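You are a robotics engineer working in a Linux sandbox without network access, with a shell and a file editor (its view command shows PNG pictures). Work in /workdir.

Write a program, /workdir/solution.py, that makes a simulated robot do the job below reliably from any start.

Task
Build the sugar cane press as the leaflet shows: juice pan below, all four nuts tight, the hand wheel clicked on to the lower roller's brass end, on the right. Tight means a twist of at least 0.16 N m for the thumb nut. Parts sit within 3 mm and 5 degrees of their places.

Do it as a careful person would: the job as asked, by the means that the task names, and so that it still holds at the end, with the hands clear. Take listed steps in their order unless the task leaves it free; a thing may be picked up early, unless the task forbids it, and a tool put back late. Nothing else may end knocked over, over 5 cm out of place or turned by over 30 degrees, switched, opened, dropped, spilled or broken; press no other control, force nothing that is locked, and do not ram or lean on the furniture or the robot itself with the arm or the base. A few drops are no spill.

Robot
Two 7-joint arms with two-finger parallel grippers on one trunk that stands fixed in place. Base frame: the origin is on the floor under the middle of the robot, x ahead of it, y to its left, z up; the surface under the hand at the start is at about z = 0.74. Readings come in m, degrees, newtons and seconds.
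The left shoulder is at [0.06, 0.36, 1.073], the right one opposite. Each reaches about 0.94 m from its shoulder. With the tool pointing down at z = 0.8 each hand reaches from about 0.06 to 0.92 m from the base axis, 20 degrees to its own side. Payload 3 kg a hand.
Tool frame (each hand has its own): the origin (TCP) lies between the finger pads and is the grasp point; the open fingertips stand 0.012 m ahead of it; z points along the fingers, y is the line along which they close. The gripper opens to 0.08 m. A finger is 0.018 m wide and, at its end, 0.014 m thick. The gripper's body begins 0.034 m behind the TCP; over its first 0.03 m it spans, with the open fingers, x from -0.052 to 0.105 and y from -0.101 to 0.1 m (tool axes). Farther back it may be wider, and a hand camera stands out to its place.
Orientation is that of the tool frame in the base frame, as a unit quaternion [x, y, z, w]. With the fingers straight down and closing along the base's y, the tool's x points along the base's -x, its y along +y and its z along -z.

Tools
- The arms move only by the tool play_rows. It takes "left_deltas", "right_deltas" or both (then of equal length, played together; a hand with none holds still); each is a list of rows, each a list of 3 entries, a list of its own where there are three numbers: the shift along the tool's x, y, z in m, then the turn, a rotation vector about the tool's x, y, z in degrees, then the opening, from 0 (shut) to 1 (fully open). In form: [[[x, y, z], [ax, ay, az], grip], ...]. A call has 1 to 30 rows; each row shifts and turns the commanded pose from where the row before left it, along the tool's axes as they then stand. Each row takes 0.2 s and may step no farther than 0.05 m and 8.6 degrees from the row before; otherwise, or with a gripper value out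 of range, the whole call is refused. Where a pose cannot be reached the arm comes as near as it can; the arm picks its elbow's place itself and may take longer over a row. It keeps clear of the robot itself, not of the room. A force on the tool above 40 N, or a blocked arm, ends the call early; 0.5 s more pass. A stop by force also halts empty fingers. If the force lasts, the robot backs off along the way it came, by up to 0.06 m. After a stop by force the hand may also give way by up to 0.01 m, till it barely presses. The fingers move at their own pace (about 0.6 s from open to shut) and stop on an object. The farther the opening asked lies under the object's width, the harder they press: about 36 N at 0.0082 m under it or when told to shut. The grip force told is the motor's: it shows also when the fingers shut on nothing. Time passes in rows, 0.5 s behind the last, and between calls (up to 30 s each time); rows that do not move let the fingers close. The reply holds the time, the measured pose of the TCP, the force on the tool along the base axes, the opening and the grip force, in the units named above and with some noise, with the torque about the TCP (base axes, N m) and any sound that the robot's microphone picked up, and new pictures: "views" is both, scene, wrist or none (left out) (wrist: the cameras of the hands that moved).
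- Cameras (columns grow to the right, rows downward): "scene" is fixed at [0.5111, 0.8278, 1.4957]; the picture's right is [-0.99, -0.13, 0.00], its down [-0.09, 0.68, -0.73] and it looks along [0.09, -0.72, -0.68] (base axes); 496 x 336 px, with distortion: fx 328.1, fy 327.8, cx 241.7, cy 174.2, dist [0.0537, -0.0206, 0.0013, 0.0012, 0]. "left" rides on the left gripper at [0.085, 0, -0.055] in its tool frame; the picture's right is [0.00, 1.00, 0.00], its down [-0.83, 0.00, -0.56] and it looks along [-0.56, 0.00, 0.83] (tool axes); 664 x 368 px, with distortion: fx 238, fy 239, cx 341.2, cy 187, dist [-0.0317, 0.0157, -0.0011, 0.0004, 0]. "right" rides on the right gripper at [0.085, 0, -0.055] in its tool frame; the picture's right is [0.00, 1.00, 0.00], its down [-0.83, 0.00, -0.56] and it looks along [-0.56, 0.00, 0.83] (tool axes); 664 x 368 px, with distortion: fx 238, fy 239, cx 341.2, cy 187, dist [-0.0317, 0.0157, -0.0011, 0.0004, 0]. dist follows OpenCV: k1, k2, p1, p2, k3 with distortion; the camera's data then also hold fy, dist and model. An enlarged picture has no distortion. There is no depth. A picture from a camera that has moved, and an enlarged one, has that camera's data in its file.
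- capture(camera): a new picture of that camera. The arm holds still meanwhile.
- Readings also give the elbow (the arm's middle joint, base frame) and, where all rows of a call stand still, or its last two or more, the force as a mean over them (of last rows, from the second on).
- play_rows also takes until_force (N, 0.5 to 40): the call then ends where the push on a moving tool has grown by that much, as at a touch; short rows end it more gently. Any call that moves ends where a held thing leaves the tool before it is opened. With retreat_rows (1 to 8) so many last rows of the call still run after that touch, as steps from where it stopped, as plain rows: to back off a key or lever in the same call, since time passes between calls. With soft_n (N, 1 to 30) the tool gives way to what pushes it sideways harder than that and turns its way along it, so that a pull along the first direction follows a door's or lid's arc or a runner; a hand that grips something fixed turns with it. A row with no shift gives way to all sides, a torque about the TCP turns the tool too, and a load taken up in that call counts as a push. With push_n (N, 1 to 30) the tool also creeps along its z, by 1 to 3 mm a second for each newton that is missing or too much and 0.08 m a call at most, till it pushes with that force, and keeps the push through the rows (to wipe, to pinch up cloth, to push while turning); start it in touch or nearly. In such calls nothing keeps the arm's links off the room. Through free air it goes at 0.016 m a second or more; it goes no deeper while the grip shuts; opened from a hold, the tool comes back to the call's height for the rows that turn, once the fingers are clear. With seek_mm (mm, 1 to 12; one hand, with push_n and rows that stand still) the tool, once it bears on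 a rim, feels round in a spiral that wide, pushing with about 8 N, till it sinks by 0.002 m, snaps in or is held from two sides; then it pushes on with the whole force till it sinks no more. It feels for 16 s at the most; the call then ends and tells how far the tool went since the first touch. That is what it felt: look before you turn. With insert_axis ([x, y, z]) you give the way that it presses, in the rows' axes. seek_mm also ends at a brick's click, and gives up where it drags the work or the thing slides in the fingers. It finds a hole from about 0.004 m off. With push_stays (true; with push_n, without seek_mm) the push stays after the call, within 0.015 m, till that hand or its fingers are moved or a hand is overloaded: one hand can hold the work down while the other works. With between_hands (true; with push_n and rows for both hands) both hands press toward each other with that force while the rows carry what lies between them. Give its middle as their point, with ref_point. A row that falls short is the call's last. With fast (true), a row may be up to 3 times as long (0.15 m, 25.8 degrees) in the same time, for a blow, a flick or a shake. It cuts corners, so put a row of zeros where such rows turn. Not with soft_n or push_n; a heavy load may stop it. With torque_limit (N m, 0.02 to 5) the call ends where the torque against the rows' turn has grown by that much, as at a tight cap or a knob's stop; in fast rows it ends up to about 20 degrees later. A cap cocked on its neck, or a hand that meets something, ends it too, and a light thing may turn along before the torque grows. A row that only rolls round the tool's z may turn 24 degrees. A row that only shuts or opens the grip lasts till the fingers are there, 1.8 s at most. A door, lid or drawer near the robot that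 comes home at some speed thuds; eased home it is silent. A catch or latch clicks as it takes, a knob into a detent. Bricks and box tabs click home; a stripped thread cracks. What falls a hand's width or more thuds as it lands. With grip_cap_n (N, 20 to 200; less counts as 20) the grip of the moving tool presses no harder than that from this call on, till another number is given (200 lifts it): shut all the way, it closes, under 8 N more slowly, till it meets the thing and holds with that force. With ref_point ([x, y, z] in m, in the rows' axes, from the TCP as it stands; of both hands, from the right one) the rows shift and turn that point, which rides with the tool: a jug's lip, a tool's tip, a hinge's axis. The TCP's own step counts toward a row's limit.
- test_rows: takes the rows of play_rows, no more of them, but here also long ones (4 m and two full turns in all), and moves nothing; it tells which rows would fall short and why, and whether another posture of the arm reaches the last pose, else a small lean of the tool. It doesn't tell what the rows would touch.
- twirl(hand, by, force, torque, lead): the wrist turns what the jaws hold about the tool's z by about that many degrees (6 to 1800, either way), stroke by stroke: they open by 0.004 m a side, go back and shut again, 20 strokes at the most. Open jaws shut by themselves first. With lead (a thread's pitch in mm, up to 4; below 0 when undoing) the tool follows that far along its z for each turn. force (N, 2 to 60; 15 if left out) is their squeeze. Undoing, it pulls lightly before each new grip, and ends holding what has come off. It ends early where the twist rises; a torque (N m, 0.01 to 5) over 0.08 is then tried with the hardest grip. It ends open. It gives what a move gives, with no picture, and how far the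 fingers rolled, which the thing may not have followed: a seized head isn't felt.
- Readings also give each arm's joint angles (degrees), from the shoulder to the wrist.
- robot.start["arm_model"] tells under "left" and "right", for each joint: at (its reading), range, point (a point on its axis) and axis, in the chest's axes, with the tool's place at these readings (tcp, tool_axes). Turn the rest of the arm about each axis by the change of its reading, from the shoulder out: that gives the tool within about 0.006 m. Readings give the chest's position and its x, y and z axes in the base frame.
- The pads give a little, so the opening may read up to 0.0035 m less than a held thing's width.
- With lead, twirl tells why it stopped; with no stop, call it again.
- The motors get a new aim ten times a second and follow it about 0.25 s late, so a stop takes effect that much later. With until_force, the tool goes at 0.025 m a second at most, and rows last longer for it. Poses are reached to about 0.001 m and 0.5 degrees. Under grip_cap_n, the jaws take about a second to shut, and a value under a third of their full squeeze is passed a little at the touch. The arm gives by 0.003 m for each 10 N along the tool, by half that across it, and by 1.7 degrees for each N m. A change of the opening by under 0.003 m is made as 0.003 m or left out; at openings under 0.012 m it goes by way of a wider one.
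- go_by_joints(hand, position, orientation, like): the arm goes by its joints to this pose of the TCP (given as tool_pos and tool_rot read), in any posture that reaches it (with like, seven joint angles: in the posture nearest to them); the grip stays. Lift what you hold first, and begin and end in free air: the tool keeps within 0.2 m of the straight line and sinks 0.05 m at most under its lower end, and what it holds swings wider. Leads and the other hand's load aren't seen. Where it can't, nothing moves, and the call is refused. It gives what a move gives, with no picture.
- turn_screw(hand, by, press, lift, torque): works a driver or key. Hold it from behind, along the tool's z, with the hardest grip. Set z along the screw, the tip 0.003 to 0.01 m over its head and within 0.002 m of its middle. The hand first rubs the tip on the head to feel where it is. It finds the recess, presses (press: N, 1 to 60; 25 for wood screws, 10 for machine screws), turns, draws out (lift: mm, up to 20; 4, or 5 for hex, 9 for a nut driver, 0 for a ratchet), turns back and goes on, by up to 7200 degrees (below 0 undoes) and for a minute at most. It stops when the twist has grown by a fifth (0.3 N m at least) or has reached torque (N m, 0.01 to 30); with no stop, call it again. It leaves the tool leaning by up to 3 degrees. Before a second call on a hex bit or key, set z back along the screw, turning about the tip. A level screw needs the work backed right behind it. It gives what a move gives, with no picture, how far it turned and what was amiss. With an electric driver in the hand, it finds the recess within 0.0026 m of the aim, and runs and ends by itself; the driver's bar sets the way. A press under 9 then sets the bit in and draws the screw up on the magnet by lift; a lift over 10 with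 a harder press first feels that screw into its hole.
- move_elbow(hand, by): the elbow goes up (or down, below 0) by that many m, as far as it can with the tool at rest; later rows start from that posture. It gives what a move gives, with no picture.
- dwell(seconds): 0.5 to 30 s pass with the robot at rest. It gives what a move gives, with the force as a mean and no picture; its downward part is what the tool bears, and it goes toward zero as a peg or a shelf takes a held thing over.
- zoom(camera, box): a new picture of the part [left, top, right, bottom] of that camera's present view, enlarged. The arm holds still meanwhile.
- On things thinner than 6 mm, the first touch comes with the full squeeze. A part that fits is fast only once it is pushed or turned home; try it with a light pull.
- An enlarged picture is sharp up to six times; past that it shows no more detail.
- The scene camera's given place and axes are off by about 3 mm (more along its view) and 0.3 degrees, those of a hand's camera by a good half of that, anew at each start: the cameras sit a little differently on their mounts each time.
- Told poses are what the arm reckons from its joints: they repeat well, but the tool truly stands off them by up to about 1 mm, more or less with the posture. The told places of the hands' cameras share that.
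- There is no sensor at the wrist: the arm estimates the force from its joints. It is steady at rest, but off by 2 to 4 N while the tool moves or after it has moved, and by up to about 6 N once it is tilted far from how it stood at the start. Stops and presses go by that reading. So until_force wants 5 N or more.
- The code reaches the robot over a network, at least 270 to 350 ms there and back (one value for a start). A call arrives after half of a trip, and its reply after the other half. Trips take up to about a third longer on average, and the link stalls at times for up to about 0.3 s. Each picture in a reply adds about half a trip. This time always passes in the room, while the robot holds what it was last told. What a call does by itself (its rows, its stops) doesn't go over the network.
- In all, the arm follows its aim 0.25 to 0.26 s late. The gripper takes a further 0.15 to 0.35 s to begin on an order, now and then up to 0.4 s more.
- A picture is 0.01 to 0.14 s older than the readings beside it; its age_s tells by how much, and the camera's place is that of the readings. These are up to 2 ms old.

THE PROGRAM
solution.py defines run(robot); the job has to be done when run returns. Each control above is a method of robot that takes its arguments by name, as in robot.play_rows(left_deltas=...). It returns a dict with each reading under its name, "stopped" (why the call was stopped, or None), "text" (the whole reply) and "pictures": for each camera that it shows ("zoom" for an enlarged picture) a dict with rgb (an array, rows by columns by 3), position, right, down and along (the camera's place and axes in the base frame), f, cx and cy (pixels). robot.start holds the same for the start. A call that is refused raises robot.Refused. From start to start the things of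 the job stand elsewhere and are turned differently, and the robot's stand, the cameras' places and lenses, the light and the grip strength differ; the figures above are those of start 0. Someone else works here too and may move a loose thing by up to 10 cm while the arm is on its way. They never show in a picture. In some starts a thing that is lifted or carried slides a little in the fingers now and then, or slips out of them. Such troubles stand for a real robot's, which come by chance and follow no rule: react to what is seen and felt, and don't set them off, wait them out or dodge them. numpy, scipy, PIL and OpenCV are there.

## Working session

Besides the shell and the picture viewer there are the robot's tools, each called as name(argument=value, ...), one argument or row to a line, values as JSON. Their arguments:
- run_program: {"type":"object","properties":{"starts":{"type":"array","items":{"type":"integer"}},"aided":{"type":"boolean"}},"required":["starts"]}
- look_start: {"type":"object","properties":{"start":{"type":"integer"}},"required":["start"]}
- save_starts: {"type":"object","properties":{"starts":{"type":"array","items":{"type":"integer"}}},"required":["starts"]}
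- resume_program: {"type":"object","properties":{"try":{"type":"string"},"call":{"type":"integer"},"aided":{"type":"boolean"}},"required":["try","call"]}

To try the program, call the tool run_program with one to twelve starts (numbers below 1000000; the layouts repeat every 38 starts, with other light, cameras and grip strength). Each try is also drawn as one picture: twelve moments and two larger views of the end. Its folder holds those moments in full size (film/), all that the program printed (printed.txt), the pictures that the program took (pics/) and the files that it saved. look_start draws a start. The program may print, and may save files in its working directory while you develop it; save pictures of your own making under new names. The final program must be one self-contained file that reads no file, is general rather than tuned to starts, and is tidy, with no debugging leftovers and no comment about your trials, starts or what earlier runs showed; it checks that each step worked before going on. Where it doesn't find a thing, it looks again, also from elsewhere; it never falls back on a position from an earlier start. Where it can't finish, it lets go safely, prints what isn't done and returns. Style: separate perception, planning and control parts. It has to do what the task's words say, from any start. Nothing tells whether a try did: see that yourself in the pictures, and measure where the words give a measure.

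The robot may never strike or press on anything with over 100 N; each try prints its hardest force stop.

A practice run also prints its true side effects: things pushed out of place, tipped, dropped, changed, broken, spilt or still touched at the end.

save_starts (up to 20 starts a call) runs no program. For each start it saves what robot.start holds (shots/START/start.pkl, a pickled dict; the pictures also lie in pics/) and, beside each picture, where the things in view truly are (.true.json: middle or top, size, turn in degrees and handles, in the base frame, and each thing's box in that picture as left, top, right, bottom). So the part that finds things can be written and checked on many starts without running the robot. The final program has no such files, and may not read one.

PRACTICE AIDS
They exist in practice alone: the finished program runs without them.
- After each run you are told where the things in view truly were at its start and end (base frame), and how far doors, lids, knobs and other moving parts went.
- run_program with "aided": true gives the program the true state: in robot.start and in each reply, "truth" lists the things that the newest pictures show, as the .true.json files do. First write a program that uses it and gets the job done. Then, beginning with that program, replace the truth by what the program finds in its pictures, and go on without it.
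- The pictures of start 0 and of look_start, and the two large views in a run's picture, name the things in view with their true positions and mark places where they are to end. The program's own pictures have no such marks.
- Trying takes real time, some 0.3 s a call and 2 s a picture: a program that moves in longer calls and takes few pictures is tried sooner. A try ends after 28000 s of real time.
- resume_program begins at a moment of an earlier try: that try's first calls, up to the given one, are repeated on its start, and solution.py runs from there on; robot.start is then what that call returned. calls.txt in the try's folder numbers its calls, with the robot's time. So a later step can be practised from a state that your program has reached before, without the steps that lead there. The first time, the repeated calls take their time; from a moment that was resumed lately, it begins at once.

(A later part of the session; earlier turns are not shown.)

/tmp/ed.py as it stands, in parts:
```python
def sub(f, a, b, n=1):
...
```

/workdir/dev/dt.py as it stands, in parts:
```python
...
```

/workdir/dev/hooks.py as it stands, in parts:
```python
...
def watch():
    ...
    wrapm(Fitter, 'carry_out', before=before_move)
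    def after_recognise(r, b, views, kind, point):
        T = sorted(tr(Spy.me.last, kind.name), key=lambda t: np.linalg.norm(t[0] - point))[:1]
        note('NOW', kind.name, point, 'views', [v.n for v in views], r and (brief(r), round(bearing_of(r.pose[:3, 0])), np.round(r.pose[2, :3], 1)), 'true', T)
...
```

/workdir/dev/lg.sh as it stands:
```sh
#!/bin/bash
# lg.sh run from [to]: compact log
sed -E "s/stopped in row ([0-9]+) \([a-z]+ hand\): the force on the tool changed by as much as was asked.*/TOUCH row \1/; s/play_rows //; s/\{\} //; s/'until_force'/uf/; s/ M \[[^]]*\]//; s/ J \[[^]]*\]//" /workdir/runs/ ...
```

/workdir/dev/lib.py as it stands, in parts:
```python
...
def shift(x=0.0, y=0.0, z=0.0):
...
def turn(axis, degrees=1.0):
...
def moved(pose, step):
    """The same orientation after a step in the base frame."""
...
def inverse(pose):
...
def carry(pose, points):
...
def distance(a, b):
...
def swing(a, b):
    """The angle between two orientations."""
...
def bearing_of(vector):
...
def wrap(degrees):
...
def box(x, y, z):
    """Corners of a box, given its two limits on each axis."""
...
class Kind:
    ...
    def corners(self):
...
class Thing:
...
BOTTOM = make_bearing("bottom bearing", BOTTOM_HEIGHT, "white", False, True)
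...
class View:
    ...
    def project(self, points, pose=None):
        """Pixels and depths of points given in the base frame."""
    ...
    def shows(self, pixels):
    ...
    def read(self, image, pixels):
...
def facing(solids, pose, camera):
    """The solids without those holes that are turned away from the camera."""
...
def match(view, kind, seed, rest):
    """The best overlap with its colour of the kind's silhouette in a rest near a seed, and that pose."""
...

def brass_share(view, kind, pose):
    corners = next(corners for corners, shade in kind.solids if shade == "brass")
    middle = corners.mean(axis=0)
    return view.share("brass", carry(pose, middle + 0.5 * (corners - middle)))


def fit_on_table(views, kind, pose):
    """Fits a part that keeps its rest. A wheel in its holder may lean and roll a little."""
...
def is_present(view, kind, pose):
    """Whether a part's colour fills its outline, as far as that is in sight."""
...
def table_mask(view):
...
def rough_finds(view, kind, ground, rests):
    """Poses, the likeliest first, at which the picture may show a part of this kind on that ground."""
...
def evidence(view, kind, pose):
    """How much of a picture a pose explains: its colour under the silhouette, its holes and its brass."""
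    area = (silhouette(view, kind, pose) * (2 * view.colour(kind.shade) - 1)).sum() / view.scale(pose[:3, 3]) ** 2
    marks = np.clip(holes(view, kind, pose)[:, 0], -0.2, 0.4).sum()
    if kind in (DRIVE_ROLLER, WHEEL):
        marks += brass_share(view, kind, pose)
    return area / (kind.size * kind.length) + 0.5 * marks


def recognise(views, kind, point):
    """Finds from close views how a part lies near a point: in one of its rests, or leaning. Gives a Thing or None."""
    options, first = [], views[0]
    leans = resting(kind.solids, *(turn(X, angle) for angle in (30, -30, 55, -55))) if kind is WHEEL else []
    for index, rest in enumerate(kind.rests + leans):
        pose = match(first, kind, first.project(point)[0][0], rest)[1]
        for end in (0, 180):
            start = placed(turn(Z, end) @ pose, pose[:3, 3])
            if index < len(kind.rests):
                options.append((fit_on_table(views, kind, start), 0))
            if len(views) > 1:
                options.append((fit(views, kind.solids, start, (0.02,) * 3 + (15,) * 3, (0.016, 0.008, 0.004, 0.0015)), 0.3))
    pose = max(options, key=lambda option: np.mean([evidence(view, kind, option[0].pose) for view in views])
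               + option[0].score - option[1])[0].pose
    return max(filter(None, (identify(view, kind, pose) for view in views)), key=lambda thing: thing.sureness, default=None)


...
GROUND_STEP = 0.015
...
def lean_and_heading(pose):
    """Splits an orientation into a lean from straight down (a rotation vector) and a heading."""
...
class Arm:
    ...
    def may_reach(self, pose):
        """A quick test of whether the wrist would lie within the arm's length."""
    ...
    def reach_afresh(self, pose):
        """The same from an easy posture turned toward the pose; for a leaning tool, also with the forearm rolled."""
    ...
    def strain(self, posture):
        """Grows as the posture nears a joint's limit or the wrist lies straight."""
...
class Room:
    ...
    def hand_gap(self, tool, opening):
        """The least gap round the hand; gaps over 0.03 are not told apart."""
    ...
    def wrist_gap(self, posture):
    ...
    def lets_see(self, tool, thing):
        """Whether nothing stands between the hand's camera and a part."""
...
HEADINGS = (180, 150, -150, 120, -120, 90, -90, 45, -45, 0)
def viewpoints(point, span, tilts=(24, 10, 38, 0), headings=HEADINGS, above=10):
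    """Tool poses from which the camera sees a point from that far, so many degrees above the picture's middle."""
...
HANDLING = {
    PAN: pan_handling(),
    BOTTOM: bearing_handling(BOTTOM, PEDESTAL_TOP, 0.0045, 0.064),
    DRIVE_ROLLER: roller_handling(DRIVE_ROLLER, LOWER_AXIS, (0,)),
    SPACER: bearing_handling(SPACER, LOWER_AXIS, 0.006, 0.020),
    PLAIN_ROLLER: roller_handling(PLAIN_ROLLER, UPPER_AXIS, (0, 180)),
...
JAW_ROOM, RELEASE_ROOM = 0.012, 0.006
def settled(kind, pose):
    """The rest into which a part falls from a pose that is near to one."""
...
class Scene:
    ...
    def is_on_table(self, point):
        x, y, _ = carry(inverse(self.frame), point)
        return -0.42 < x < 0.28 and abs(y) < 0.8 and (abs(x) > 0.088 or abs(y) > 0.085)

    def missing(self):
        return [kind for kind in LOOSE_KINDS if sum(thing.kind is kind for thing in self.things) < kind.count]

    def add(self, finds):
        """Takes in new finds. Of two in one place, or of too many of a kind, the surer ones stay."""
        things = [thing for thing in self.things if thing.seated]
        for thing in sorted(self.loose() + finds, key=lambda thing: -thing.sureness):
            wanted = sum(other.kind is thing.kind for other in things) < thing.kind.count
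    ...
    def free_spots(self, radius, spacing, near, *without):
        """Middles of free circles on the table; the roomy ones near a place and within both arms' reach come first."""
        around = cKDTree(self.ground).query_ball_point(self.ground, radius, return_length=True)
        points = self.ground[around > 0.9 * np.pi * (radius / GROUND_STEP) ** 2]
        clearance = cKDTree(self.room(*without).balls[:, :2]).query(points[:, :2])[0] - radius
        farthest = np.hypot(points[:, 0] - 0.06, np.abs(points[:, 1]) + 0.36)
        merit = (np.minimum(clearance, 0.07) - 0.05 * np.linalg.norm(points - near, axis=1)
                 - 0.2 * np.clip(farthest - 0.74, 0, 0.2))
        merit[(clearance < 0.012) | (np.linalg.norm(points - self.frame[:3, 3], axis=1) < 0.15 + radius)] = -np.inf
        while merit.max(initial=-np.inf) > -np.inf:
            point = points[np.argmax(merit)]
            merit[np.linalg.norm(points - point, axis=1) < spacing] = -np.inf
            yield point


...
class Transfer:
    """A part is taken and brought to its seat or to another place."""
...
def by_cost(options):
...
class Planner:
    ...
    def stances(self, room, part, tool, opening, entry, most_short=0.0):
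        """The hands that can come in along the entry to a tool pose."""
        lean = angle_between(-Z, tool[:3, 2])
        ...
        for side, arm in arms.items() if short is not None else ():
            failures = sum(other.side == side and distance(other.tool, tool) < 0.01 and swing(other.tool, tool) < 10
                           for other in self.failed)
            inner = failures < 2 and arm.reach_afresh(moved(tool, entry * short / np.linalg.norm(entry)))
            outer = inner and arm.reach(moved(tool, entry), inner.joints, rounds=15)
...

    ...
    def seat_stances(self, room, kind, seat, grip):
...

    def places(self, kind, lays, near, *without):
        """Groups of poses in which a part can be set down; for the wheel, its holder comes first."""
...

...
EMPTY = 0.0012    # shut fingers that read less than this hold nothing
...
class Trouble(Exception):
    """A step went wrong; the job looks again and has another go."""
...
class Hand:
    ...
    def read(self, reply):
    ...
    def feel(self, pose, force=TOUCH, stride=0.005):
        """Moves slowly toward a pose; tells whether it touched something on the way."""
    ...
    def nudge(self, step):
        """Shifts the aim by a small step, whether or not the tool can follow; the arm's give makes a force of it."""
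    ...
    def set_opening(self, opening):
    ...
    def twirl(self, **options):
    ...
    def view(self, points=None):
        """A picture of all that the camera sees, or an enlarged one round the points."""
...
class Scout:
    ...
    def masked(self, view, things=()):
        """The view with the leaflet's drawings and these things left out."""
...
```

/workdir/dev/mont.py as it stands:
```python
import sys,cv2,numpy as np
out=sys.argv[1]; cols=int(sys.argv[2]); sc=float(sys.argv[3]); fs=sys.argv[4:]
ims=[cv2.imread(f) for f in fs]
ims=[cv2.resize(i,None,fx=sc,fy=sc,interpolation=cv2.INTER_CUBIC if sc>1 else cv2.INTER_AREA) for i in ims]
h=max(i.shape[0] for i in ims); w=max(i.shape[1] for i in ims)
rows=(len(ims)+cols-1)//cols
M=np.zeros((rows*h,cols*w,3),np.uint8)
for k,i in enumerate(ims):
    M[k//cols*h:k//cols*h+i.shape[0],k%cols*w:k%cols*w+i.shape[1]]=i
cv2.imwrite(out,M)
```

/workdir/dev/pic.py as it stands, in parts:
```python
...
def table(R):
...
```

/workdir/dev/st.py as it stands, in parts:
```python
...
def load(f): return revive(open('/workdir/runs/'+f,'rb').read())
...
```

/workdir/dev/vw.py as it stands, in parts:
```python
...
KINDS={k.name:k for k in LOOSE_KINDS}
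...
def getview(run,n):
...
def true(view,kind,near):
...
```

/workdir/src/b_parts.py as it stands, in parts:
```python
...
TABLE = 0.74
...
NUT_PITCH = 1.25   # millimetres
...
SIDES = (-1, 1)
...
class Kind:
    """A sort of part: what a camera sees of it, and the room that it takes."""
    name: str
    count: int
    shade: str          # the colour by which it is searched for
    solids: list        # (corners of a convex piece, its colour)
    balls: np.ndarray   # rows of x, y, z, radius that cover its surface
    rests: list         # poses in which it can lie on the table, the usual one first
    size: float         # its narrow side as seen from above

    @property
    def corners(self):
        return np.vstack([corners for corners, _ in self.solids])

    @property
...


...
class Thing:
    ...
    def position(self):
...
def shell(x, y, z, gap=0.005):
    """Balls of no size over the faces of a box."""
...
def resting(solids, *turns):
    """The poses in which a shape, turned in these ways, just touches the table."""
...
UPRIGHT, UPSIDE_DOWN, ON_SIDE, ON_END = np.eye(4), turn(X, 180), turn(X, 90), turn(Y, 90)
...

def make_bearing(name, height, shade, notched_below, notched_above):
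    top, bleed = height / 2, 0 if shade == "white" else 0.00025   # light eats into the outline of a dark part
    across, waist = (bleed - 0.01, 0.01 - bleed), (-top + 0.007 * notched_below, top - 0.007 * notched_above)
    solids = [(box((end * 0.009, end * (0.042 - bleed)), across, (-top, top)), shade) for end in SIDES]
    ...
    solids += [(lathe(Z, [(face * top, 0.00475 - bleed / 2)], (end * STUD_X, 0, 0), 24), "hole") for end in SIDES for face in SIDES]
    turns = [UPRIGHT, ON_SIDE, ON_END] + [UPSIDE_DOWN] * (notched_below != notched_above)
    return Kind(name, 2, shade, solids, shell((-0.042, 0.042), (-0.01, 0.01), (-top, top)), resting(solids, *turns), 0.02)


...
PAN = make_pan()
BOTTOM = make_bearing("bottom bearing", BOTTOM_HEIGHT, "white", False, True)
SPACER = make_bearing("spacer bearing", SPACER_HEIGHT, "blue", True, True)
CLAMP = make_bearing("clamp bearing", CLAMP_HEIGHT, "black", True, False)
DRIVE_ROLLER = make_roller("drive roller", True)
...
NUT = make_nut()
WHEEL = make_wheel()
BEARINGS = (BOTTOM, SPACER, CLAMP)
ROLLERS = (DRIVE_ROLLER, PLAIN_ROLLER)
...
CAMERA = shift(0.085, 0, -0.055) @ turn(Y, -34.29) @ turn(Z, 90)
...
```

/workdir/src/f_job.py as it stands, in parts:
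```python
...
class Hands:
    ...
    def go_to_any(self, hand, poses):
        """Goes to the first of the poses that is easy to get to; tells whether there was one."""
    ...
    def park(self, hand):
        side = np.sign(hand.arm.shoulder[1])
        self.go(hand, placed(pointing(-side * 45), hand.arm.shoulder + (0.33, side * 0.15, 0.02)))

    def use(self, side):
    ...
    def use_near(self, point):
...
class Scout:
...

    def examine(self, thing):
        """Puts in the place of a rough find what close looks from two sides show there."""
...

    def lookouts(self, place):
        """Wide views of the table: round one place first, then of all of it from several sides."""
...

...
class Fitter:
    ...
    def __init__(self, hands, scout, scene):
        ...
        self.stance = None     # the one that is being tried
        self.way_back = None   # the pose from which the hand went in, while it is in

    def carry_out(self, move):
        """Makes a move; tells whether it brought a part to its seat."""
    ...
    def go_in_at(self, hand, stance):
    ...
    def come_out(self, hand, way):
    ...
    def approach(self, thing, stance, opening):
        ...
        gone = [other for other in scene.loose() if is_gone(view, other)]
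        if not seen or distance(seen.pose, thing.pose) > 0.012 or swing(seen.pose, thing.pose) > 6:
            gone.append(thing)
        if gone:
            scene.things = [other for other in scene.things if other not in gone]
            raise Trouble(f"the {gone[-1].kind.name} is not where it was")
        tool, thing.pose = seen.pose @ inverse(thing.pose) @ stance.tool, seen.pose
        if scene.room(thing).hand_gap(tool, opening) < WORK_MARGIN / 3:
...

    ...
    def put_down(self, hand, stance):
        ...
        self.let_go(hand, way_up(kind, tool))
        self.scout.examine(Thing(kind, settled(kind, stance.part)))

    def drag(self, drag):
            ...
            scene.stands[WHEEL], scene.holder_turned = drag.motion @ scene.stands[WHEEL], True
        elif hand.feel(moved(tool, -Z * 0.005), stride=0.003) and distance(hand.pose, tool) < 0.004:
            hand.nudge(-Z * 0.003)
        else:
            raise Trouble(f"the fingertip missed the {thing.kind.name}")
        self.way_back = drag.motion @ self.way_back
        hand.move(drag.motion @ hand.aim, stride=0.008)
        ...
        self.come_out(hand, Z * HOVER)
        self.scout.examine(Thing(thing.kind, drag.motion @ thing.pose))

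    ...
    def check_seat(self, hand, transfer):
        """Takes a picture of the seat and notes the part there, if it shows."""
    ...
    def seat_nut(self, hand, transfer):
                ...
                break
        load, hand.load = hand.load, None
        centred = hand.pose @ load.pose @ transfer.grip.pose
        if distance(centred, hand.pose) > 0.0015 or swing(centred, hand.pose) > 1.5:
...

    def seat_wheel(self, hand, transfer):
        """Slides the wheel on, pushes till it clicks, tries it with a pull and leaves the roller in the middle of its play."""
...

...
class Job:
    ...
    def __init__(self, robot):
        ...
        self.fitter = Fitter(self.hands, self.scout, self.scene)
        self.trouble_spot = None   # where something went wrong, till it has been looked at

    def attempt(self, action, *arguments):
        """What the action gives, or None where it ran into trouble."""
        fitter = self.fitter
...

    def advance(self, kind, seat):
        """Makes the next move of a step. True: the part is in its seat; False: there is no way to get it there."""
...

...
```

View /tmp/m.png

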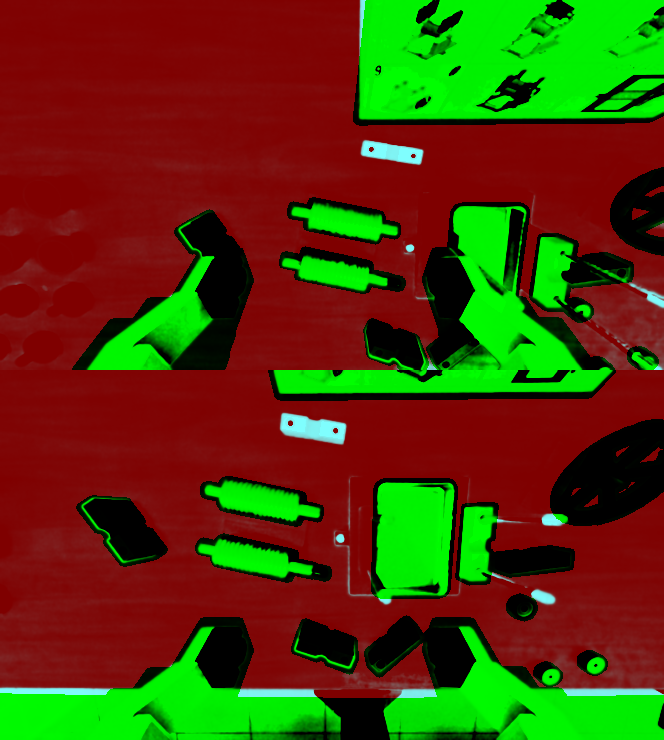

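```bash
cd /workdir/dev; cat > /tmp/t1.py <<'E'
import sys; sys.path.insert(0,'/workdir/dev')
from st import *
from vw import *
from collections import Counter
job=load('034_start148/state_082_trouble.pkl'); sc=job.scene
v=getview('034_start148',85)
g=table_mask(v)*(1-job.scout.masked(v,sc.things).hidden)
p=rough_finds(v,BOTTOM,g,BOTTOM.rests)[0]; th=Thing(BOTTOM,p); sc.things.append(th)
room=sc.room(th); full=sc.room(); hand=job.hands.both['left']
print(sc.leaflet[:3,3], sc.frame[:3,3], len(sc.strangers))
for span in (0.21,0.28):
  for tilt in (-12,8,28,45):
    out=[]
    for h in range(-180,180,30):
        pose=next(viewpoints(th.position,span,(tilt,),(h,),6))
        if not room.lets_see(pose,th): out.append('see'); continue
        if not hand.arm.may_reach(pose): out.append('far'); continue
        if full.hand_gap(pose,0.08)<=0.02: out.append('gap'); continue
        po=hand.arm.reach_afresh(pose)
        if not po: out.append('ik'); continue
        out.append('%.1f'%hand.arm.strain(po) if full.wrist_gap(po)>0.02 else 'wri')
    print(span,tilt,out)
E
export OMP_NUM_THREADS=1; python /tmp/t1.py
```

```text
[ 0.9552 -0.0409  0.74  ] [ 0.7577 -0.0098  0.74  ] 81
0.21 -12 ['see', 'far', 'far', 'far', 'far', 'gap', '0.9', 'see', 'far', 'far', 'far', 'far']
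0.21 8 ['far', 'far', 'far', 'far', 'far', 'far', 'far', 'far', 'far', 'far', 'far', 'far']
0.21 28 ['gap', 'gap', 'far', 'far', 'far', 'far', 'far', 'far', 'far', 'far', '1.5', 'gap']
0.21 45 ['gap', 'gap', 'far', 'far', 'far', 'far', 'far', 'far', 'far', 'far', '0.1', '0.4']
0.28 -12 ['see', 'far', 'far', 'far', '0.7', '0.0', '0.0', 'see', 'far', 'far', 'far', 'far']
0.28 8 ['far', 'far', 'far', 'far', 'far', 'far', 'far', 'far', 'far', 'far', 'far', 'far']
0.28 28 ['0.0', '0.6', 'far', 'far', 'far', 'far', 'far', 'far', 'far', 'far', '1.5', '0.1']
0.28 45 ['gap', 'gap', 'far', 'far', 'far', 'far', 'far', 'far', 'far', 'far', '0.2', '0.6']
```

```bash
cd /workdir; W=200 dev/lg.sh 034_start123 130 173 | grep -v NOW;  W=200 dev/lg.sh 034_start123 253 281 | grep -v NOW; python dev/pic.py 034_start123 3 0.6 166 169 173 215 257 278
```

```text
# 130 take right bottom bearing [ 0.5709 -0.2323  0.751 ] to SEAT [0.6566 0.1511 0.821 ] 1.6 1.7 cpu 45
132 263.0 right 12 [0.6035, -0.2319, 0.8325] F [-1.2, 0.9, 0.1] w 0.0317 0.1  
134 264.8 right 2 [0.6036, -0.2328, 0.8027] F [-1.3, 0.4, 0.2] w 0.0317 0.1  
135 267.8 right 10 {uf: 7.0} [0.6043, -0.2329, 0.7571] F [-1.2, 1.2, 0.0] w 0.0317 0.1  
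136 269.2 right 1 [0.6043, -0.2329, 0.7572] F [-1.2, 1.3, 0.0] w 0.0198 38.2  
137 270.8 right 4 [0.6046, -0.2319, 0.8328] F [-0.5, 1.1, -2.4] w 0.0198 38.3  
139 273.7 right 30 [0.6051, -0.2266, 0.9972] F [-0.6, 0.7, -0.6] w 0.0 29.7 stopped in row 7 (right hand): the held thing left the tool; the commanded pose is now the measured one {'heard': 'thud', 's
# 139 RECOVER the bottom bearing slipped
140 276.1 right 4 {uf: 15} [0.6049, -0.2266, 1.037] F [-0.8, 0.4, -1.5] w 0.0 29.6  
142 282.1 right 24 [0.5512, -0.226, 1.015] F [1.5, 0.6, -0.4] w 0.0 29.4  
145 286.4 right 6 [0.6591, -0.2516, 0.873] F [-0.3, 1.2, -1.1] w 0.0 29.5  
148 292.9 right 24 [0.5889, -0.2109, 0.8736] F [0.8, 0.8, 0.2] w 0.0 29.7  
# 149 take right bottom bearing [ 0.6237 -0.2307  0.75  ] to table [ 0.5263 -0.2909  0.782 ] 1.8 1.2 cpu 50
151 300.4 right 15 [0.611, -0.2626, 0.8323] F [0.0, 0.1, 0.1] w 0.0341 0.1  
153 301.9 right 1 [0.6099, -0.2618, 0.8031] F [-0.1, 0.7, 0.0] w 0.0341 0.0  
154 304.8 right 10 {uf: 7.0} [0.6106, -0.2615, 0.7572] F [-1.2, 0.6, -0.6] w 0.0341 0.0  
155 306.3 right 1 [0.6105, -0.2614, 0.7572] F [-1.2, 0.6, -0.6] w 0.0218 37.8  
156 307.9 right 4 [0.6097, -0.2615, 0.8318] F [-0.2, 1.7, -1.0] w 0.0218 37.9  
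158 311.6 right 12 [0.5269, -0.2832, 0.8911] F [0.5, 1.1, -2.3] w 0.0218 38.1  
# 159 held bottom bearing [-1.3  0.1  1.4]mm [ 0.11 -0.33  0.09]deg {'white': 0.95} 0.0218 true [([-0.4, -0.2, -0.1], 90.0, 90)]
160 313.2 right 1 [0.5269, -0.2823, 0.8621] F [-0.5, 1.6, -2.3] w 0.0218 38.0  
161 316.4 right 11 {uf: 7.0} [0.5269, -0.2831, 0.8161] F [1.0, 1.4, -0.9] w 0.0218 38.6 TOUCH row 11
162 317.9 right 1 [0.5268, -0.2831, 0.8161] F [0.6, 1.2, -1.8] w 0.0286 0.2  
163 319.3 right 3 [0.5263, -0.2837, 0.8909] F [0.3, 1.0, -1.5] w 0.0286 0.0  
165 322.9 right 12 [0.5268, -0.3313, 0.9053] F [0.0, 0.9, -0.2] w 0.0286 0.1  
168 329.0 right 21 [0.506, -0.2556, 0.9051] F [0.3, 1.7, 0.2] w 0.0286 0.0  
# 169 take right bottom bearing [ 0.5276 -0.2918  0.782 ] to SEAT [0.6566 0.1511 0.821 ] 1.1 1.7 cpu 51
171 338.4 right 30 [0.531, -0.2877, 0.8926] F [-1.6, 1.0, -2.2] w 0.0317 0.0  
172 340.0 right 3 [0.5345, -0.2919, 0.8911] F [-1.7, 0.0, -2.9] w 0.0317 0.2  
# 173 RECOVER the bottom bearing is not where it was
# 253 take right bottom bearing [ 0.5273 -0.2919  0.782 ] to table [ 0.5713 -0.2309  0.751 ] 1.6 0.7 cpu 73
255 501.3 right 15 [0.5332, -0.2917, 0.8768] F [-1.3, 1.2, -2.2] w 0.0317 0.0  
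257 503.0 right 1 [0.5326, -0.2917, 0.8467] F [-1.9, 1.3, -2.5] w 0.0317 0.0  
258 505.6 right 9 {uf: 7.0} [0.5328, -0.2916, 0.8017] F [-2.9, 0.3, -3.0] w 0.0317 0.1  
259 507.3 right 1 [0.5329, -0.2917, 0.8019] F [-2.9, 0.3, -2.9] w 0.0198 38.0  
260 508.9 right 4 [0.5331, -0.2912, 0.8761] F [-1.5, 1.3, -2.3] w 0.0 30.0 stopped in row 4 (right hand): the held thing left the tool; the commanded pose is now the measured one {'stopped in row 4 (r
# 260 RECOVER the bottom bearing slipped
261 510.1 right 1 {uf: 15} [0.533, -0.2911, 0.877] F [-1.6, 1.3, -2.6] w 0.0 29.3  
263 516.9 right 27 [0.4792, -0.291, 1.0153] F [0.9, 0.2, 0.7] w 0.0 29.4  
266 522.5 right 12 [0.5776, -0.2823, 0.8726] F [-0.6, 1.2, 0.1] w 0.0 29.2  
269 532.9 right 30 [0.5583, -0.2071, 1.0488] F [0.2, 1.3, -1.1] w 0.0 29.7  
270 534.7 right 5 [0.5579, -0.2071, 0.8738] F [0.0, 0.8, 0.5] w 0.0 29.4  
# 271 take right bottom bearing [ 0.577  -0.2442  0.75  ] to table [ 0.5713 -0.2309  0.782 ] 1.6 0.9 cpu 80
273 541.7 right 12 [0.6106, -0.2398, 0.8331] F [-1.3, 1.3, -1.2] w 0.0341 0.1  
275 543.5 right 2 [0.6112, -0.2402, 0.8027] F [-1.2, 0.8, -0.1] w 0.0341 0.1  
276 546.4 right 10 {uf: 7.0} [0.6108, -0.2401, 0.7574] F [-0.3, 0.9, -1.5] w 0.0341 0.0  
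277 547.8 right 1 [0.6109, -0.2402, 0.7575] F [-0.2, 1.2, -1.2] w 0.0218 38.0  
278 549.6 right 4 [0.6111, -0.2401, 0.8331] F [-1.7, 1.4, -1.3] w 0.0218 38.2  
280 553.6 right 15 [0.5729, -0.2383, 0.8887] F [-1.2, 0.5, -0.6] w 0.0 29.1 stopped in row 15 (right hand): the held thing left the tool; the commanded pose is now the measured one {'stopped in row 15
# 280 RECOVER the bottom bearing slipped
281 556.1 right 5 {uf: 15} [0.5731, -0.2385, 0.9285] F [-0.4, 0.6, -0.8] w 0.0 29.4  
```

View /tmp/m.png

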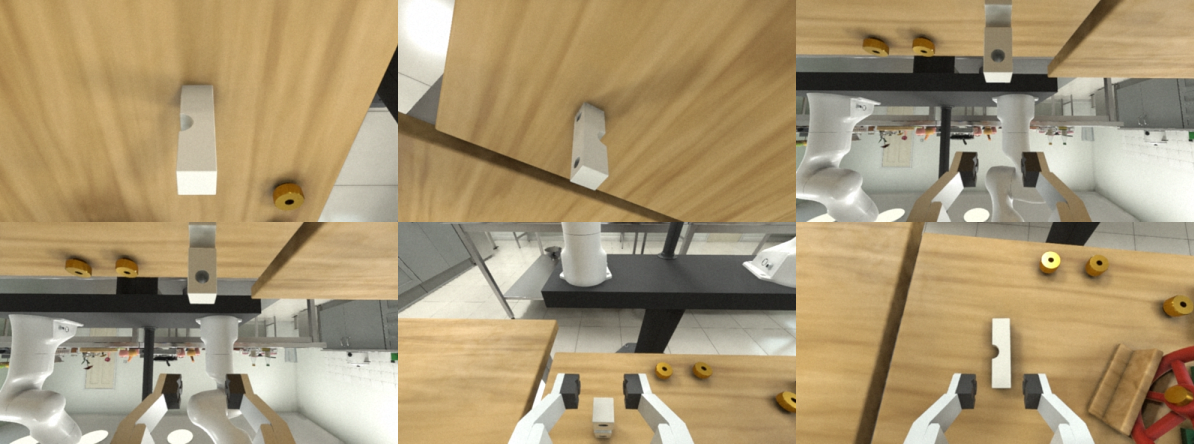

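```bash
cd /workdir; python dev/pic.py 034_start122 3 0.6 188 191 232 238 245 248 168 321 324
```

```text
(no output)
```

View /tmp/m.png

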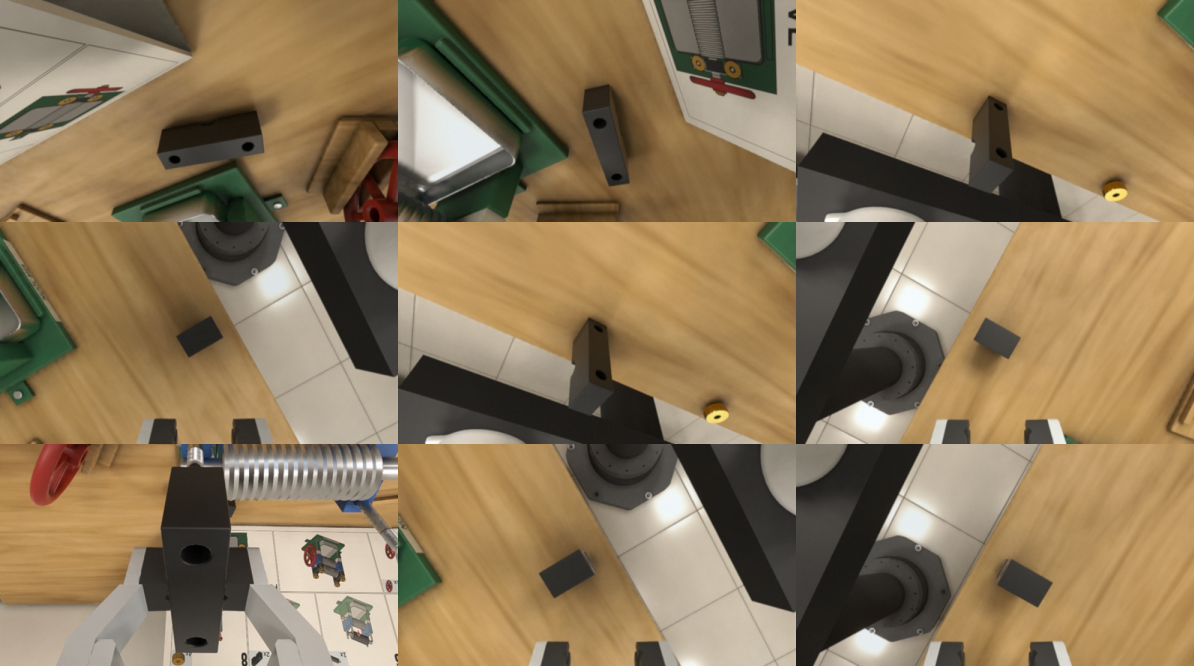

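```bash
cd /workdir/dev; cat > /tmp/t2.py <<'E'
import sys,glob,re; sys.path.insert(0,'/workdir/dev')
from vw import *
xs=np.arange(-0.021,0.0211,0.003)
def truepose(kind,T):
    c,yaw,tilt=T; return shift(*c)@turn(Z,yaw+90)
for run in sorted(glob.glob('/workdir/runs/034_*')):
    run=run.split('/')[-1]
    for l in open(f'/workdir/runs/{run}/log.txt'):
        m=re.match(r'# \d+ NOW (\w+ bearing) \[([^\]]*)\] views \[([^\]]*)\] \(',l)
        if not m: continue
        kind=KINDS[m[1]]; p=np.array(m[2].split(),float); vs=[getview(run,int(n)) for n in m[3].split(',')]
        T=true(vs[-1],kind,p)
        if T[2]!=0: continue
        pose=fit_on_table(vs,kind,truepose(kind,T)).pose; top=kind.corners[:,2].max()
        for v in vs:
            pts=np.array([[(x,y,top) for y in (-0.004,0,0.004)] for x in xs])
            L=v.read(v.tone[...,2].copy(),v.project(carry(pose,pts.reshape(-1,3)))[0]).reshape(len(xs),3).mean(1)
            e=carry(inverse(pose),v.pose[:3,3])
            print(run[-3:],v.n,kind.name[:3],' '.join('%3d'%(100*x) for x in L-np.median(L)), '| %.2f'%np.median(L), np.round(e,2))
E
export OMP_NUM_THREADS=1; python /tmp/t2.py | cut -c1-130 | awk 'NR%2==1 || /cla|spa/'
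```

```text
115 95 bot   2   2   1   2  -9 -23 -25 -28 -27 -24  -1   0   0   0   0 | 0.74 [ 0.04 -0.13  0.16]
115 222 cla   1   0   0  -1  -1  -2  -2   0  -1   0   1   2   3   3   7 | -0.61 [-0.    0.13  0.15]
115 225 cla  -3  -3  -3  -3  -4  -1   0   0   1   2   3   5   6   8   9 | -0.62 [-0.12  0.06  0.15]
118 97 bot   4   4   3   3  -7 -31 -31 -24 -20 -15  -1   1   0   0   0 | 0.71 [-0.   -0.14  0.16]
118 212 cla  -4  -4  -5  -3  -5  -2  -2   0   1   2   3   4   5   6   6 | -1.07 [-0.01  0.13  0.16]
118 215 cla  15  13  11  10   8   5   3   0  -3  -7 -11 -13 -15 -16 -17 | -0.84 [0.11 0.07 0.16]
119 74 bot   0   0   0   0  -6 -23 -18 -16 -15 -10  -1   0   0   0   0 | 0.58 [-0.    0.13  0.16]
119 105 bot   0   0   0   0  -1 -12 -14 -15 -17 -19  -1   0   0   0   0 | 0.61 [-0.02 -0.13  0.16]
119 120 bot   2   2   2   2   0 -14 -24 -26 -30 -29  -7   1   0   0   0 | 0.54 [0.02 0.14 0.16]
119 140 bot   0   0   0   0   0 -13 -20 -21 -27 -27  -9   1   1   1   1 | 0.51 [-0.    0.14  0.16]
121 127 bot   3   3   2   2   1 -18 -31 -36 -38 -24  -5   0   0   0   0 | 0.28 [ 0.   -0.13  0.16]
122 188 cla   1   0  -2  -4  -3  -3  -2  -1   0   2   4   7  12  14  16 | -0.59 [0.03 0.13 0.16]
122 191 cla  -4  -4  -4  -3   0   0   0   2   3   4   3   2   0  -2  -6 | -0.62 [-0.13  0.03  0.16]
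123 104 bot   2   2   1   3  -2 -15 -31 -33 -38 -32  -1   1   0   0   0 | 0.24 [ 0.02 -0.14  0.16]
123 127 bot   0   1   1   0 -16 -40 -38 -27 -26 -14   0   0   0   0   0 | 0.55 [-0.   -0.13  0.16]
123 287 bot   0   0   0   0  -1 -11 -21 -25 -34 -35 -10   2   3   3   3 | 0.54 [0.03 0.13 0.16]
124 93 bot   1   1   0   0 -16 -46 -53 -54 -55 -43  -3   1   2   4   4 | 0.39 [0.02 0.14 0.16]
124 125 bot   0   0   0   0  -8 -46 -62 -83 -73 -59  -7   5   5   5   5 | 0.35 [0.02 0.13 0.16]
125 89 bot  13  12  11  10 -11 -23 -13  -6  -5 -14   1   0   0   0   0 | 0.14 [-0.11  0.08  0.16]
125 109 bot   0   0   0   0  -4 -22 -25 -24 -20 -21  -2   0   0   0   0 | 0.39 [-0.07  0.12  0.16]
126 90 bot  -1   0   1   1   2 -13  -7 -11 -29 -33  -2   7   7   7   7 | 0.21 [ 0.09 -0.1   0.16]
126 110 bot   2   2   3   3  -6 -36 -33 -32 -33 -27   0   0   0   0   0 | 0.21 [-0.    0.14  0.16]
126 172 spa   0   0   0   0  -3 -19  -8  -2  -3 -11  12  19  20  21  23 | -0.54 [0.1  0.09 0.16]
126 175 spa   0   0   0   2   3 -29 -10  -1 -10 -28  -5  13  15  17  18 | -0.71 [ 0.13 -0.04  0.16]
126 192 spa   0   0   0   0  -2  -3   2   1  -9 -23  -7   4   5   5   6 | -0.24 [0.   0.13 0.16]
126 195 spa  -2  -1  -1   0  -2   0   5  10   5 -11  -9   5   6   8   9 | -0.44 [ 0.   -0.14  0.16]
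127 189 cla  -2  -7  -4  -5  -3  -5   0   0  -1   5  17  27  35  44  58 | -1.02 [0.   0.14 0.16]
127 192 cla   4   1   0   0   1   0   0   0  -2  -2  -3  -1  -1   0   2 | -0.88 [0.12 0.07 0.16]
```

```bash
cd /workdir; cat /tmp/ed.py
cat > /tmp/e1.py <<'E'
exec(open('/tmp/ed.py').read())
# ---- perception: notch band, expected pose
sub('c','''def brass_share(view, kind, pose):''','''def notch_match(view, kind, pose):
    """From -1 to 1: whether the drilled face in sight has a dark band across its middle just where it should have a notch."""
    for corners, shade in facing(kind.solids, pose, view.pose):
        if shade == "hole":
            level, along = corners[0, 2], np.linspace(-0.0105, 0.0105, 8)
            strip = view.project(carry(pose, [(x, y, level) for x in along for y in (-0.004, 0, 0.004)]))[0]
            light = view.read(view.light, strip).reshape(-1, 3).mean(axis=1)
            band = np.max(np.linspace(light[0], light[-1], len(light)) - light)
            notched = not np.any((np.abs(kind.corners[:, 0]) < 0.01) & (kind.corners[:, 2] == level)
                                 & (np.arange(len(kind.corners)) >= 16))
            return np.clip((band - 0.11) / 0.1, -1, 1) * (1 if notched else -1) * view.shows(strip).all()
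    return 0.0


def brass_share(view, kind, pose):''')
E
echo
```

```text
def sub(f, a, b, n=1):
    f='/workdir/src/'+{'a':'a_geometry','b':'b_parts','c':'c_perception','d':'d_planning','e':'e_control','f':'f_job'}[f]+'.py'
    s=open(f).read(); assert s.count(a)==n, (s.count(a), a[:60]); open(f,'w').write(s.replace(a,b))
```

```bash
cd /workdir; cat > /tmp/e1.py <<'E'
exec(open('/tmp/ed.py').read())
# ---- parts
sub('b','''    size: float         # its narrow side as seen from above
''','''    size: float         # its narrow side as seen from above
    notches: tuple = () # a bearing's notched faces: -1 below, 1 above
'''.replace('size: float         #','size: float         #'))
sub('b','''def make_bearing(name, height, shade, notched_below, notched_above):''','''def make_bearing(name, height, shade, notches):''')
sub('b','''(-top + 0.007 * notched_below, top - 0.007 * notched_above)''','''[face * (top - 0.007 * (face in notches)) for face in SIDES]''')
sub('b','''[UPSIDE_DOWN] * (notched_below != notched_above)
    return Kind(name, 2, shade, solids, shell((-0.042, 0.042), (-0.01, 0.01), (-top, top)), resting(solids, *turns), 0.02)''',
'''[UPSIDE_DOWN] * (len(notches) == 1)
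    balls = shell((-0.042, 0.042), (-0.01, 0.01), (-top, top))
    return Kind(name, 2, shade, solids, balls, resting(solids, *turns), 0.02, notches)''')
sub('b','"white", False, True)','"white", (1,))'); sub('b','"blue", True, True)','"blue", (-1, 1))'); sub('b','"black", True, False)','"black", (-1,))')
s=open('/workdir/src/b_parts.py').read()
a=s.index('    name: str\n'); b=s.index('    @property\n    def corners')
s=s[:a]+'''    name: str
    count: int
    shade: str            # the colour by which it is searched for
    solids: list          # (corners of a convex piece, its colour)
    balls: np.ndarray     # rows of x, y, z, radius that cover its surface
    rests: list           # poses in which it can lie on the table, the usual one first
    size: float           # its narrow side as seen from above
    notches: tuple = ()   # a bearing's notched faces: -1 below, 1 above

'''+s[b:]
open('/workdir/src/b_parts.py','w').write(s)
# ---- perception
sub('c','''def brass_share(view, kind, pose):''','''def notch_match(view, kind, pose):
    """From -1 to 1: whether a bearing's drilled face has a dark band across it just if it should have a notch."""
    level = next((corners[0, 2] for corners, shade in facing(kind.solids, pose, view.pose) if shade == "hole"), 0)
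    strip = view.project(carry(pose, [(x, y, level) for x in np.linspace(-0.0105, 0.0105, 8) for y in (-0.004, 0, 0.004)]))[0]
    if not level or not view.shows(strip).all():
        return 0.0
    light = view.read(view.light, strip).reshape(-1, 3).mean(axis=1)
    band = np.max(np.linspace(light[0], light[-1], len(light)) - light)
    return np.clip((band - 0.11) / 0.1, -1, 1) * (1 if np.sign(level) in kind.notches else -1)


def brass_share(view, kind, pose):''')
sub('c','''    """How much of a picture a pose explains: its colour under the silhouette, its holes and its brass."""''',
'''    """How much of a picture a pose explains: its colour under the silhouette, its holes, its notch and its brass."""''')
sub('c','''        marks += brass_share(view, kind, pose)
''','''        marks += brass_share(view, kind, pose)
    if kind in BEARINGS:
        marks += 0.4 * notch_match(view, kind, pose)
''')
sub('c','''def recognise(views, kind, point):
    """Finds from close views how a part lies near a point: in one of its rests, or leaning. Gives a Thing or None."""
    options, first = [], views[0]
''','''def recognise(views, kind, guess, trust):
    """Finds from close views how a part lies near a guess: in one of its rests, or leaning. Gives a Thing or None.

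    trust is how much more evidence it takes to prefer another way of lying to the guessed one.
    """
    options, first, point = [(fit_on_table(views, kind, guess), -trust)], views[0], guess[:3, 3]
''')
# ---- planning
sub('d','''        x, y, _ = carry(inverse(self.frame), point)
        return -0.42 < x < 0.28 and abs(y) < 0.8 and (abs(x) > 0.088 or abs(y) > 0.085)''',
'''        x, y, _ = carry(inverse(self.frame), point)
        abreast = self.ground[np.abs(self.ground[:, 1] - point[1]) < 0.25, 0]
        behind_edge = point[0] > abreast.min() - GROUND_STEP / 2 if len(abreast) else x > -0.42
        return behind_edge and x < 0.28 and abs(y) < 0.8 and (abs(x) > 0.088 or abs(y) > 0.085)

    def is_backdrop(self, tool, thing):
        """Whether the hand's camera would see a part, even a tall one, against the table."""
        eye = (tool @ CAMERA)[:3, 3]
        top = np.array([*thing.position[:2], TABLE + min(thing.kind.length, 0.085)])
        return self.is_on_table(top + (top - eye) * (top[2] - TABLE) / max(eye[2] - top[2], 0.01))''')
sub('d','''        """Middles of free circles on the table; the roomy ones near a place and within both arms' reach come first."""
        around = cKDTree(self.ground).query_ball_point(self.ground, radius, return_length=True)
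        points = self.ground[around > 0.9 * np.pi * (radius / GROUND_STEP) ** 2]
''','''        """Middles of free circles on the table.

        The roomy ones near a place come first, as far as they are within both arms' reach and well away from the edge.
        """
        def on_ground(points, reach):
            return cKDTree(self.ground).query_ball_point(points, reach, return_length=True) / np.pi * (GROUND_STEP / reach) ** 2

        points = self.ground[on_ground(self.ground, radius) > 0.9]
''')
sub('d','''                 - 0.2 * np.clip(farthest - 0.74, 0, 0.2))''','''                 - 0.2 * np.clip(farthest - 0.74, 0, 0.2) + 0.12 * on_ground(points, 0.1))''')
sub('d','''            failures = sum(other.side == side and distance(other.tool, tool) < 0.01 and swing(other.tool, tool) < 10
                           for other in self.failed)
            inner = failures < 2 and''','''            failures = sum(1 if distance(other.tool, tool) < 0.01 and swing(other.tool, tool) < 10 else 0.5
                           for other in self.failed if other.side == side and distance(other.tool, tool) < 0.05)
            inner = failures < 2 and''')
# ---- job
sub('f','hand.arm.shoulder + (0.33, side * 0.15, 0.02)','hand.arm.shoulder + (0.28, side * 0.28, 0.02)')
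s=open('/workdir/src/f_job.py').read()
a=s.index('    def examine(self, thing):'); b=s.index('    def lookouts(self')
s=s[:a]+'''    def close_views(self, thing):
        """Pictures of a part from two sides, as far as a hand gets there."""
        hand, scene, length = self.hands.use_near(thing.position), self.scene, thing.kind.length
        room, across = scene.room(thing), bearing_of(thing.pose[:3, 0]) + 90 * (thing.kind not in (*ROLLERS, WHEEL))
        headings = sorted(range(-180, 180, 30), key=lambda heading: abs(np.sin(np.radians(heading - across))))
        for _ in range(2):
            poses = [pose for span in (0.15 + 0.7 * length, 0.29)
                     for pose in viewpoints(thing.position, span, (-12, 8, 28, 45), headings, 6) if room.lets_see(pose, thing)]
            if self.hands.go_to_any(hand, sorted(poses, key=lambda pose: not scene.is_backdrop(pose, thing))):
                yield self.masked(hand.view(thing.position + box(*[(-0.8 * length, 0.8 * length)] * 2, (0, 0))))
                headings = [heading for heading in headings if abs(wrap(heading - lean_and_heading(hand.pose)[1])) > 50]

    def examine(self, thing, trust=0.0):
        """Puts in the place of a guess what close looks show there."""
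        scene = self.scene
        scene.things += [thing] * (thing not in scene.things)
        try:
            views = list(self.close_views(thing))
        finally:
            scene.things.remove(thing)
        found = views and recognise(views, thing.kind, thing.pose, trust)
        if found and scene.is_on_table(found.position):
            scene.add([found])

    def sees_in_seat(self, kind, seat):
        pose = self.scene.frame @ seat
        hand, room = self.hands.use_near(pose[:3, 3]), self.scene.room()
        headings = (90, 120, 60, 150) if seat[1, 3] < 0 else (-90, -120, -60, -150)   # with the table behind it
        poses = (tool for tool in viewpoints(pose[:3, 3], 0.24, (-12, 8, 28), headings + HEADINGS) if room.lets_see(tool, Thing(kind, pose)))
        return self.hands.go_to_any(hand, poses) and is_present(hand.view(carry(pose, kind.corners)), kind, pose)

'''+s[b:]
open('/workdir/src/f_job.py','w').write(s)
sub('f','self.scout.examine(Thing(kind, settled(kind, stance.part)))','self.scout.examine(Thing(kind, settled(kind, stance.part)), trust=0.4)')
sub('f','self.scout.examine(Thing(thing.kind, drag.motion @ thing.pose))','self.scout.examine(Thing(thing.kind, drag.motion @ thing.pose), trust=0.4)')
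sub('f','''        elif hand.feel(moved(tool, -Z * 0.005), stride=0.003) and distance(hand.pose, tool) < 0.004:
            hand.nudge(-Z * 0.003)
        else:
            raise Trouble(f"the fingertip missed the {thing.kind.name}")
''','''        else:
            hand.feel(moved(tool, -Z * 0.007), stride=0.003)
            if distance(hand.pose, tool) > 0.0045:
                raise Trouble(f"the fingertip missed the {thing.kind.name}")
            hand.nudge(Z * (hand.pose[2, 3] - 0.003 - hand.aim[2, 3]))
''')
sub('f','''        if not seen or distance(seen.pose, thing.pose) > 0.012 or swing(seen.pose, thing.pose) > 6:
            gone.append(thing)
''','''        if not seen or distance(seen.pose, thing.pose) > 0.012 or swing(seen.pose, thing.pose) > 6:
            # Where close looks have since found the part in the very same place, it is this view that is poor.
            seen = thing if any(distance(pose, thing.pose) < 0.003 for pose in self.doubted) else None
            self.doubted.append(thing.pose)
        gone += [thing] * (seen is None)
''')
sub('f','''        self.way_back = None   # the pose from which the hand went in, while it is in
''','''        self.way_back = None   # the pose from which the hand went in, while it is in
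        self.doubted = []      # poses at which the hand came for a part and did not see it
''')
s=open('/workdir/src/f_job.py').read()
a=s.index('        load, hand.load = hand.load, None\n'); b=s.index('    def seat_wheel')
s=s[:a]+'''        self.tighten(hand, transfer, hand.pose @ hand.load.pose @ transfer.grip.pose)

    def tighten(self, hand, transfer, start):
        """Runs the nut down its stud. The tool creeps off as it turns, so it is set back over the stud now and then."""
        hand.load, run = None, max(start[2, 3] - transfer.put.tool[2, 3], 0)
        for turns in np.arange(0, 13, 1.5):
            roll = turn(Z, bearing_of((inverse(start) @ hand.pose)[:3, 0]))
            centred = moved(start @ roll, -Z * min(turns * NUT_PITCH / 1000, run))
            if distance(centred, hand.pose) > 0.0018 or swing(centred, hand.pose) > 1.5:
                hand.set_opening(transfer.grip.width + JAW_ROOM)
                hand.move(centred)
            stopped = hand.twirl(by=540, force=15, torque=0.22, lead=NUT_PITCH)
            if "torque" in stopped or hand.width < EMPTY:
                break
        if "torque" not in stopped:
            hand.set_opening(0)
            hand.load = replace(transfer.load, width=hand.width) if hand.width > EMPTY else None
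            raise Trouble("the thumb nut does not come tight")
        hand.twirl(by=20, force=15, torque=0.3, lead=NUT_PITCH)
        self.come_out(hand, Z * 0.045)
        self.check_seat(hand, transfer)

    def tighten_again(self, transfer):
        """Goes to a nut that is on its stud already."""
        hand, start = self.hands.use(transfer.put.side), moved(transfer.put.tool, Z * 0.004)
        hand.opening = transfer.grip.width + JAW_ROOM
        self.go_in_at(hand, transfer.put)
        if hand.feel(start):
            raise Trouble("the hand touched something on its way to the thumb nut")
        self.tighten(hand, transfer, start)

'''+s[b:]
open('/workdir/src/f_job.py','w').write(s)
sub('f','''            self.trouble_spot = None
        move = self''','''            self.trouble_spot = None
            if kind in self.scene.missing() and self.scout.sees_in_seat(kind, seat):
                return self.adopt(kind, seat)
        move = self''')
sub('f','''    def advance(self, kind, seat):''','''    def adopt(self, kind, seat):
        """Accepts a lost part that turns out to be in its seat; a nut has to be tried first."""
        if kind is not NUT:
            self.scene.things.append(Thing(kind, self.scene.frame @ seat, seated=True))
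            return True
        transfer = self.planner.seat_visit(kind, seat)
        if transfer:
            self.fitter.tighten_again(transfer)
        return bool(transfer)

    def advance(self, kind, seat):''')
sub('d','''    def places(self, kind, lays''','''    def seat_visit(self, kind, seat):
        """A transfer with nothing to carry, for a part that is in its seat; or None."""
        room = self.scene.room()
        options = [Transfer(Thing(kind, put.part), grip, put, put, grip.awkwardness + put.cost, True)
                   for grip in HANDLING[kind].grips for put in self.seat_stances(room, kind, seat, grip)]
        return next(iter(by_cost(options)), None)

    def places(self, kind, lays''')
E
python /tmp/e1.py && sed -i 's/def after_recognise(r, b, views, kind, point):/def after_recognise(r, b, views, kind, guess, trust):\n        point = guess[:3, 3]/' dev/hooks.py && dev/full.sh && sed -n '/def approach/,/def take/p' src/f_job.py; cat dev/t_plan2.py
```

```text
    def approach(self, thing, stance, opening):
        """Goes over a part and looks at it from close by; gives the hand and its pose for where the part really lies."""
        hand, scene = self.hands.use(stance.side), self.scene
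        hand.opening = opening
        self.go_in_at(hand, stance)
        view = hand.view()
        seen = confirm(view, thing.kind, thing.pose)
        gone = [other for other in scene.loose() if is_gone(view, other)]
        if not seen or distance(seen.pose, thing.pose) > 0.012 or swing(seen.pose, thing.pose) > 6:
            # Where close looks have since found the part in the very same place, it is this view that is poor.
            seen = thing if any(distance(pose, thing.pose) < 0.003 for pose in self.doubted) else None
            self.doubted.append(thing.pose)
        gone += [thing] * (seen is None)
        if gone:
            scene.things = [other for other in scene.things if other not in gone]
            raise Trouble(f"the {gone[-1].kind.name} is not where it was")
        tool, thing.pose = seen.pose @ inverse(thing.pose) @ stance.tool, seen.pose
        if scene.room(thing).hand_gap(tool, opening) < WORK_MARGIN / 3:
            raise Trouble(f"there is less room round the {thing.kind.name} than it seemed")
        scene.things.remove(thing)
        return hand, tool

    def take(self, transfer):
from t_plan import *
def setup(s):
    o=L[s]; sc=Scene(); fr=sc.frame=placed(np.eye(4),o['frame'][:3,3]*(1,1,0)+Z*TABLE); sc.things=things_of(o); chest=shift(*o['start']['chest position'])
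    arms={h:Arm(o['model'][h],chest) for h in ('left','right')}
    leaf=o['leaflet'] if o['leaflet'] is not None else shift(fr[0,3]+0.2,fr[1,3]+0.04,TABLE)
    sc.leaflet=leaf; sc.note_stands()
    sc.ground=fr[:3,3]+np.array([(x,y,0) for x in np.arange(-0.25,0.17,GROUND_STEP) for y in np.arange(-0.45,0.58,GROUND_STEP)])
    return sc,Planner(arms,sc)
def tag(m):
    if isinstance(m,Drag): return f'[{m.thing.kind.name[:3]}~{m.press.side[0]}{distance(m.motion@m.thing.pose,m.thing.pose)*100:.0f}/{swing(m.motion,np.eye(4)):.0f}]'
    return f'[{m.thing.kind.name[:3]}>{m.take.side[0]}{angle_between(Z,m.put.part[:3,2]):.0f}]'
def apply(m): m.thing.pose=m.motion@m.thing.pose if isinstance(m,Drag) else settled(m.thing.kind,m.put.part)
def solve(sc,P,k,seat,side=None):
    line=''
    for i in range(6):
        m=P.next_move(k,seat,side)
        if not m or getattr(m,'to_seat',0): return m,line
        line+=tag(m); apply(m); sc.holder_turned|=isinstance(m,Drag) and m.thing.kind is WHEEL
    return None,line
if __name__=='__main__':
  for s in map(int,sys.argv[1:]) if sys.argv[1:] else L:
    sc,P=setup(s); line=f'{s:2d} '; t0=time.time(); side=None
    for k,H in HANDLING.items():
        for seat in H.seats:
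            m,l=solve(sc,P,k,seat,side); line+=l
            if m is None: t=sc.loose(k)[0]; line+=f'{k.name[:3].upper()}:---- '
            else: t=m.thing; side=m.take.side; line+=f'{k.name[:2]}{side[0]}{m.cost:.0f} ' if l or m.cost>5.5 else '.'
            t.pose=sc.frame@seat; t.seated=True
    print(line,round(time.time()-t0),flush=True)
```

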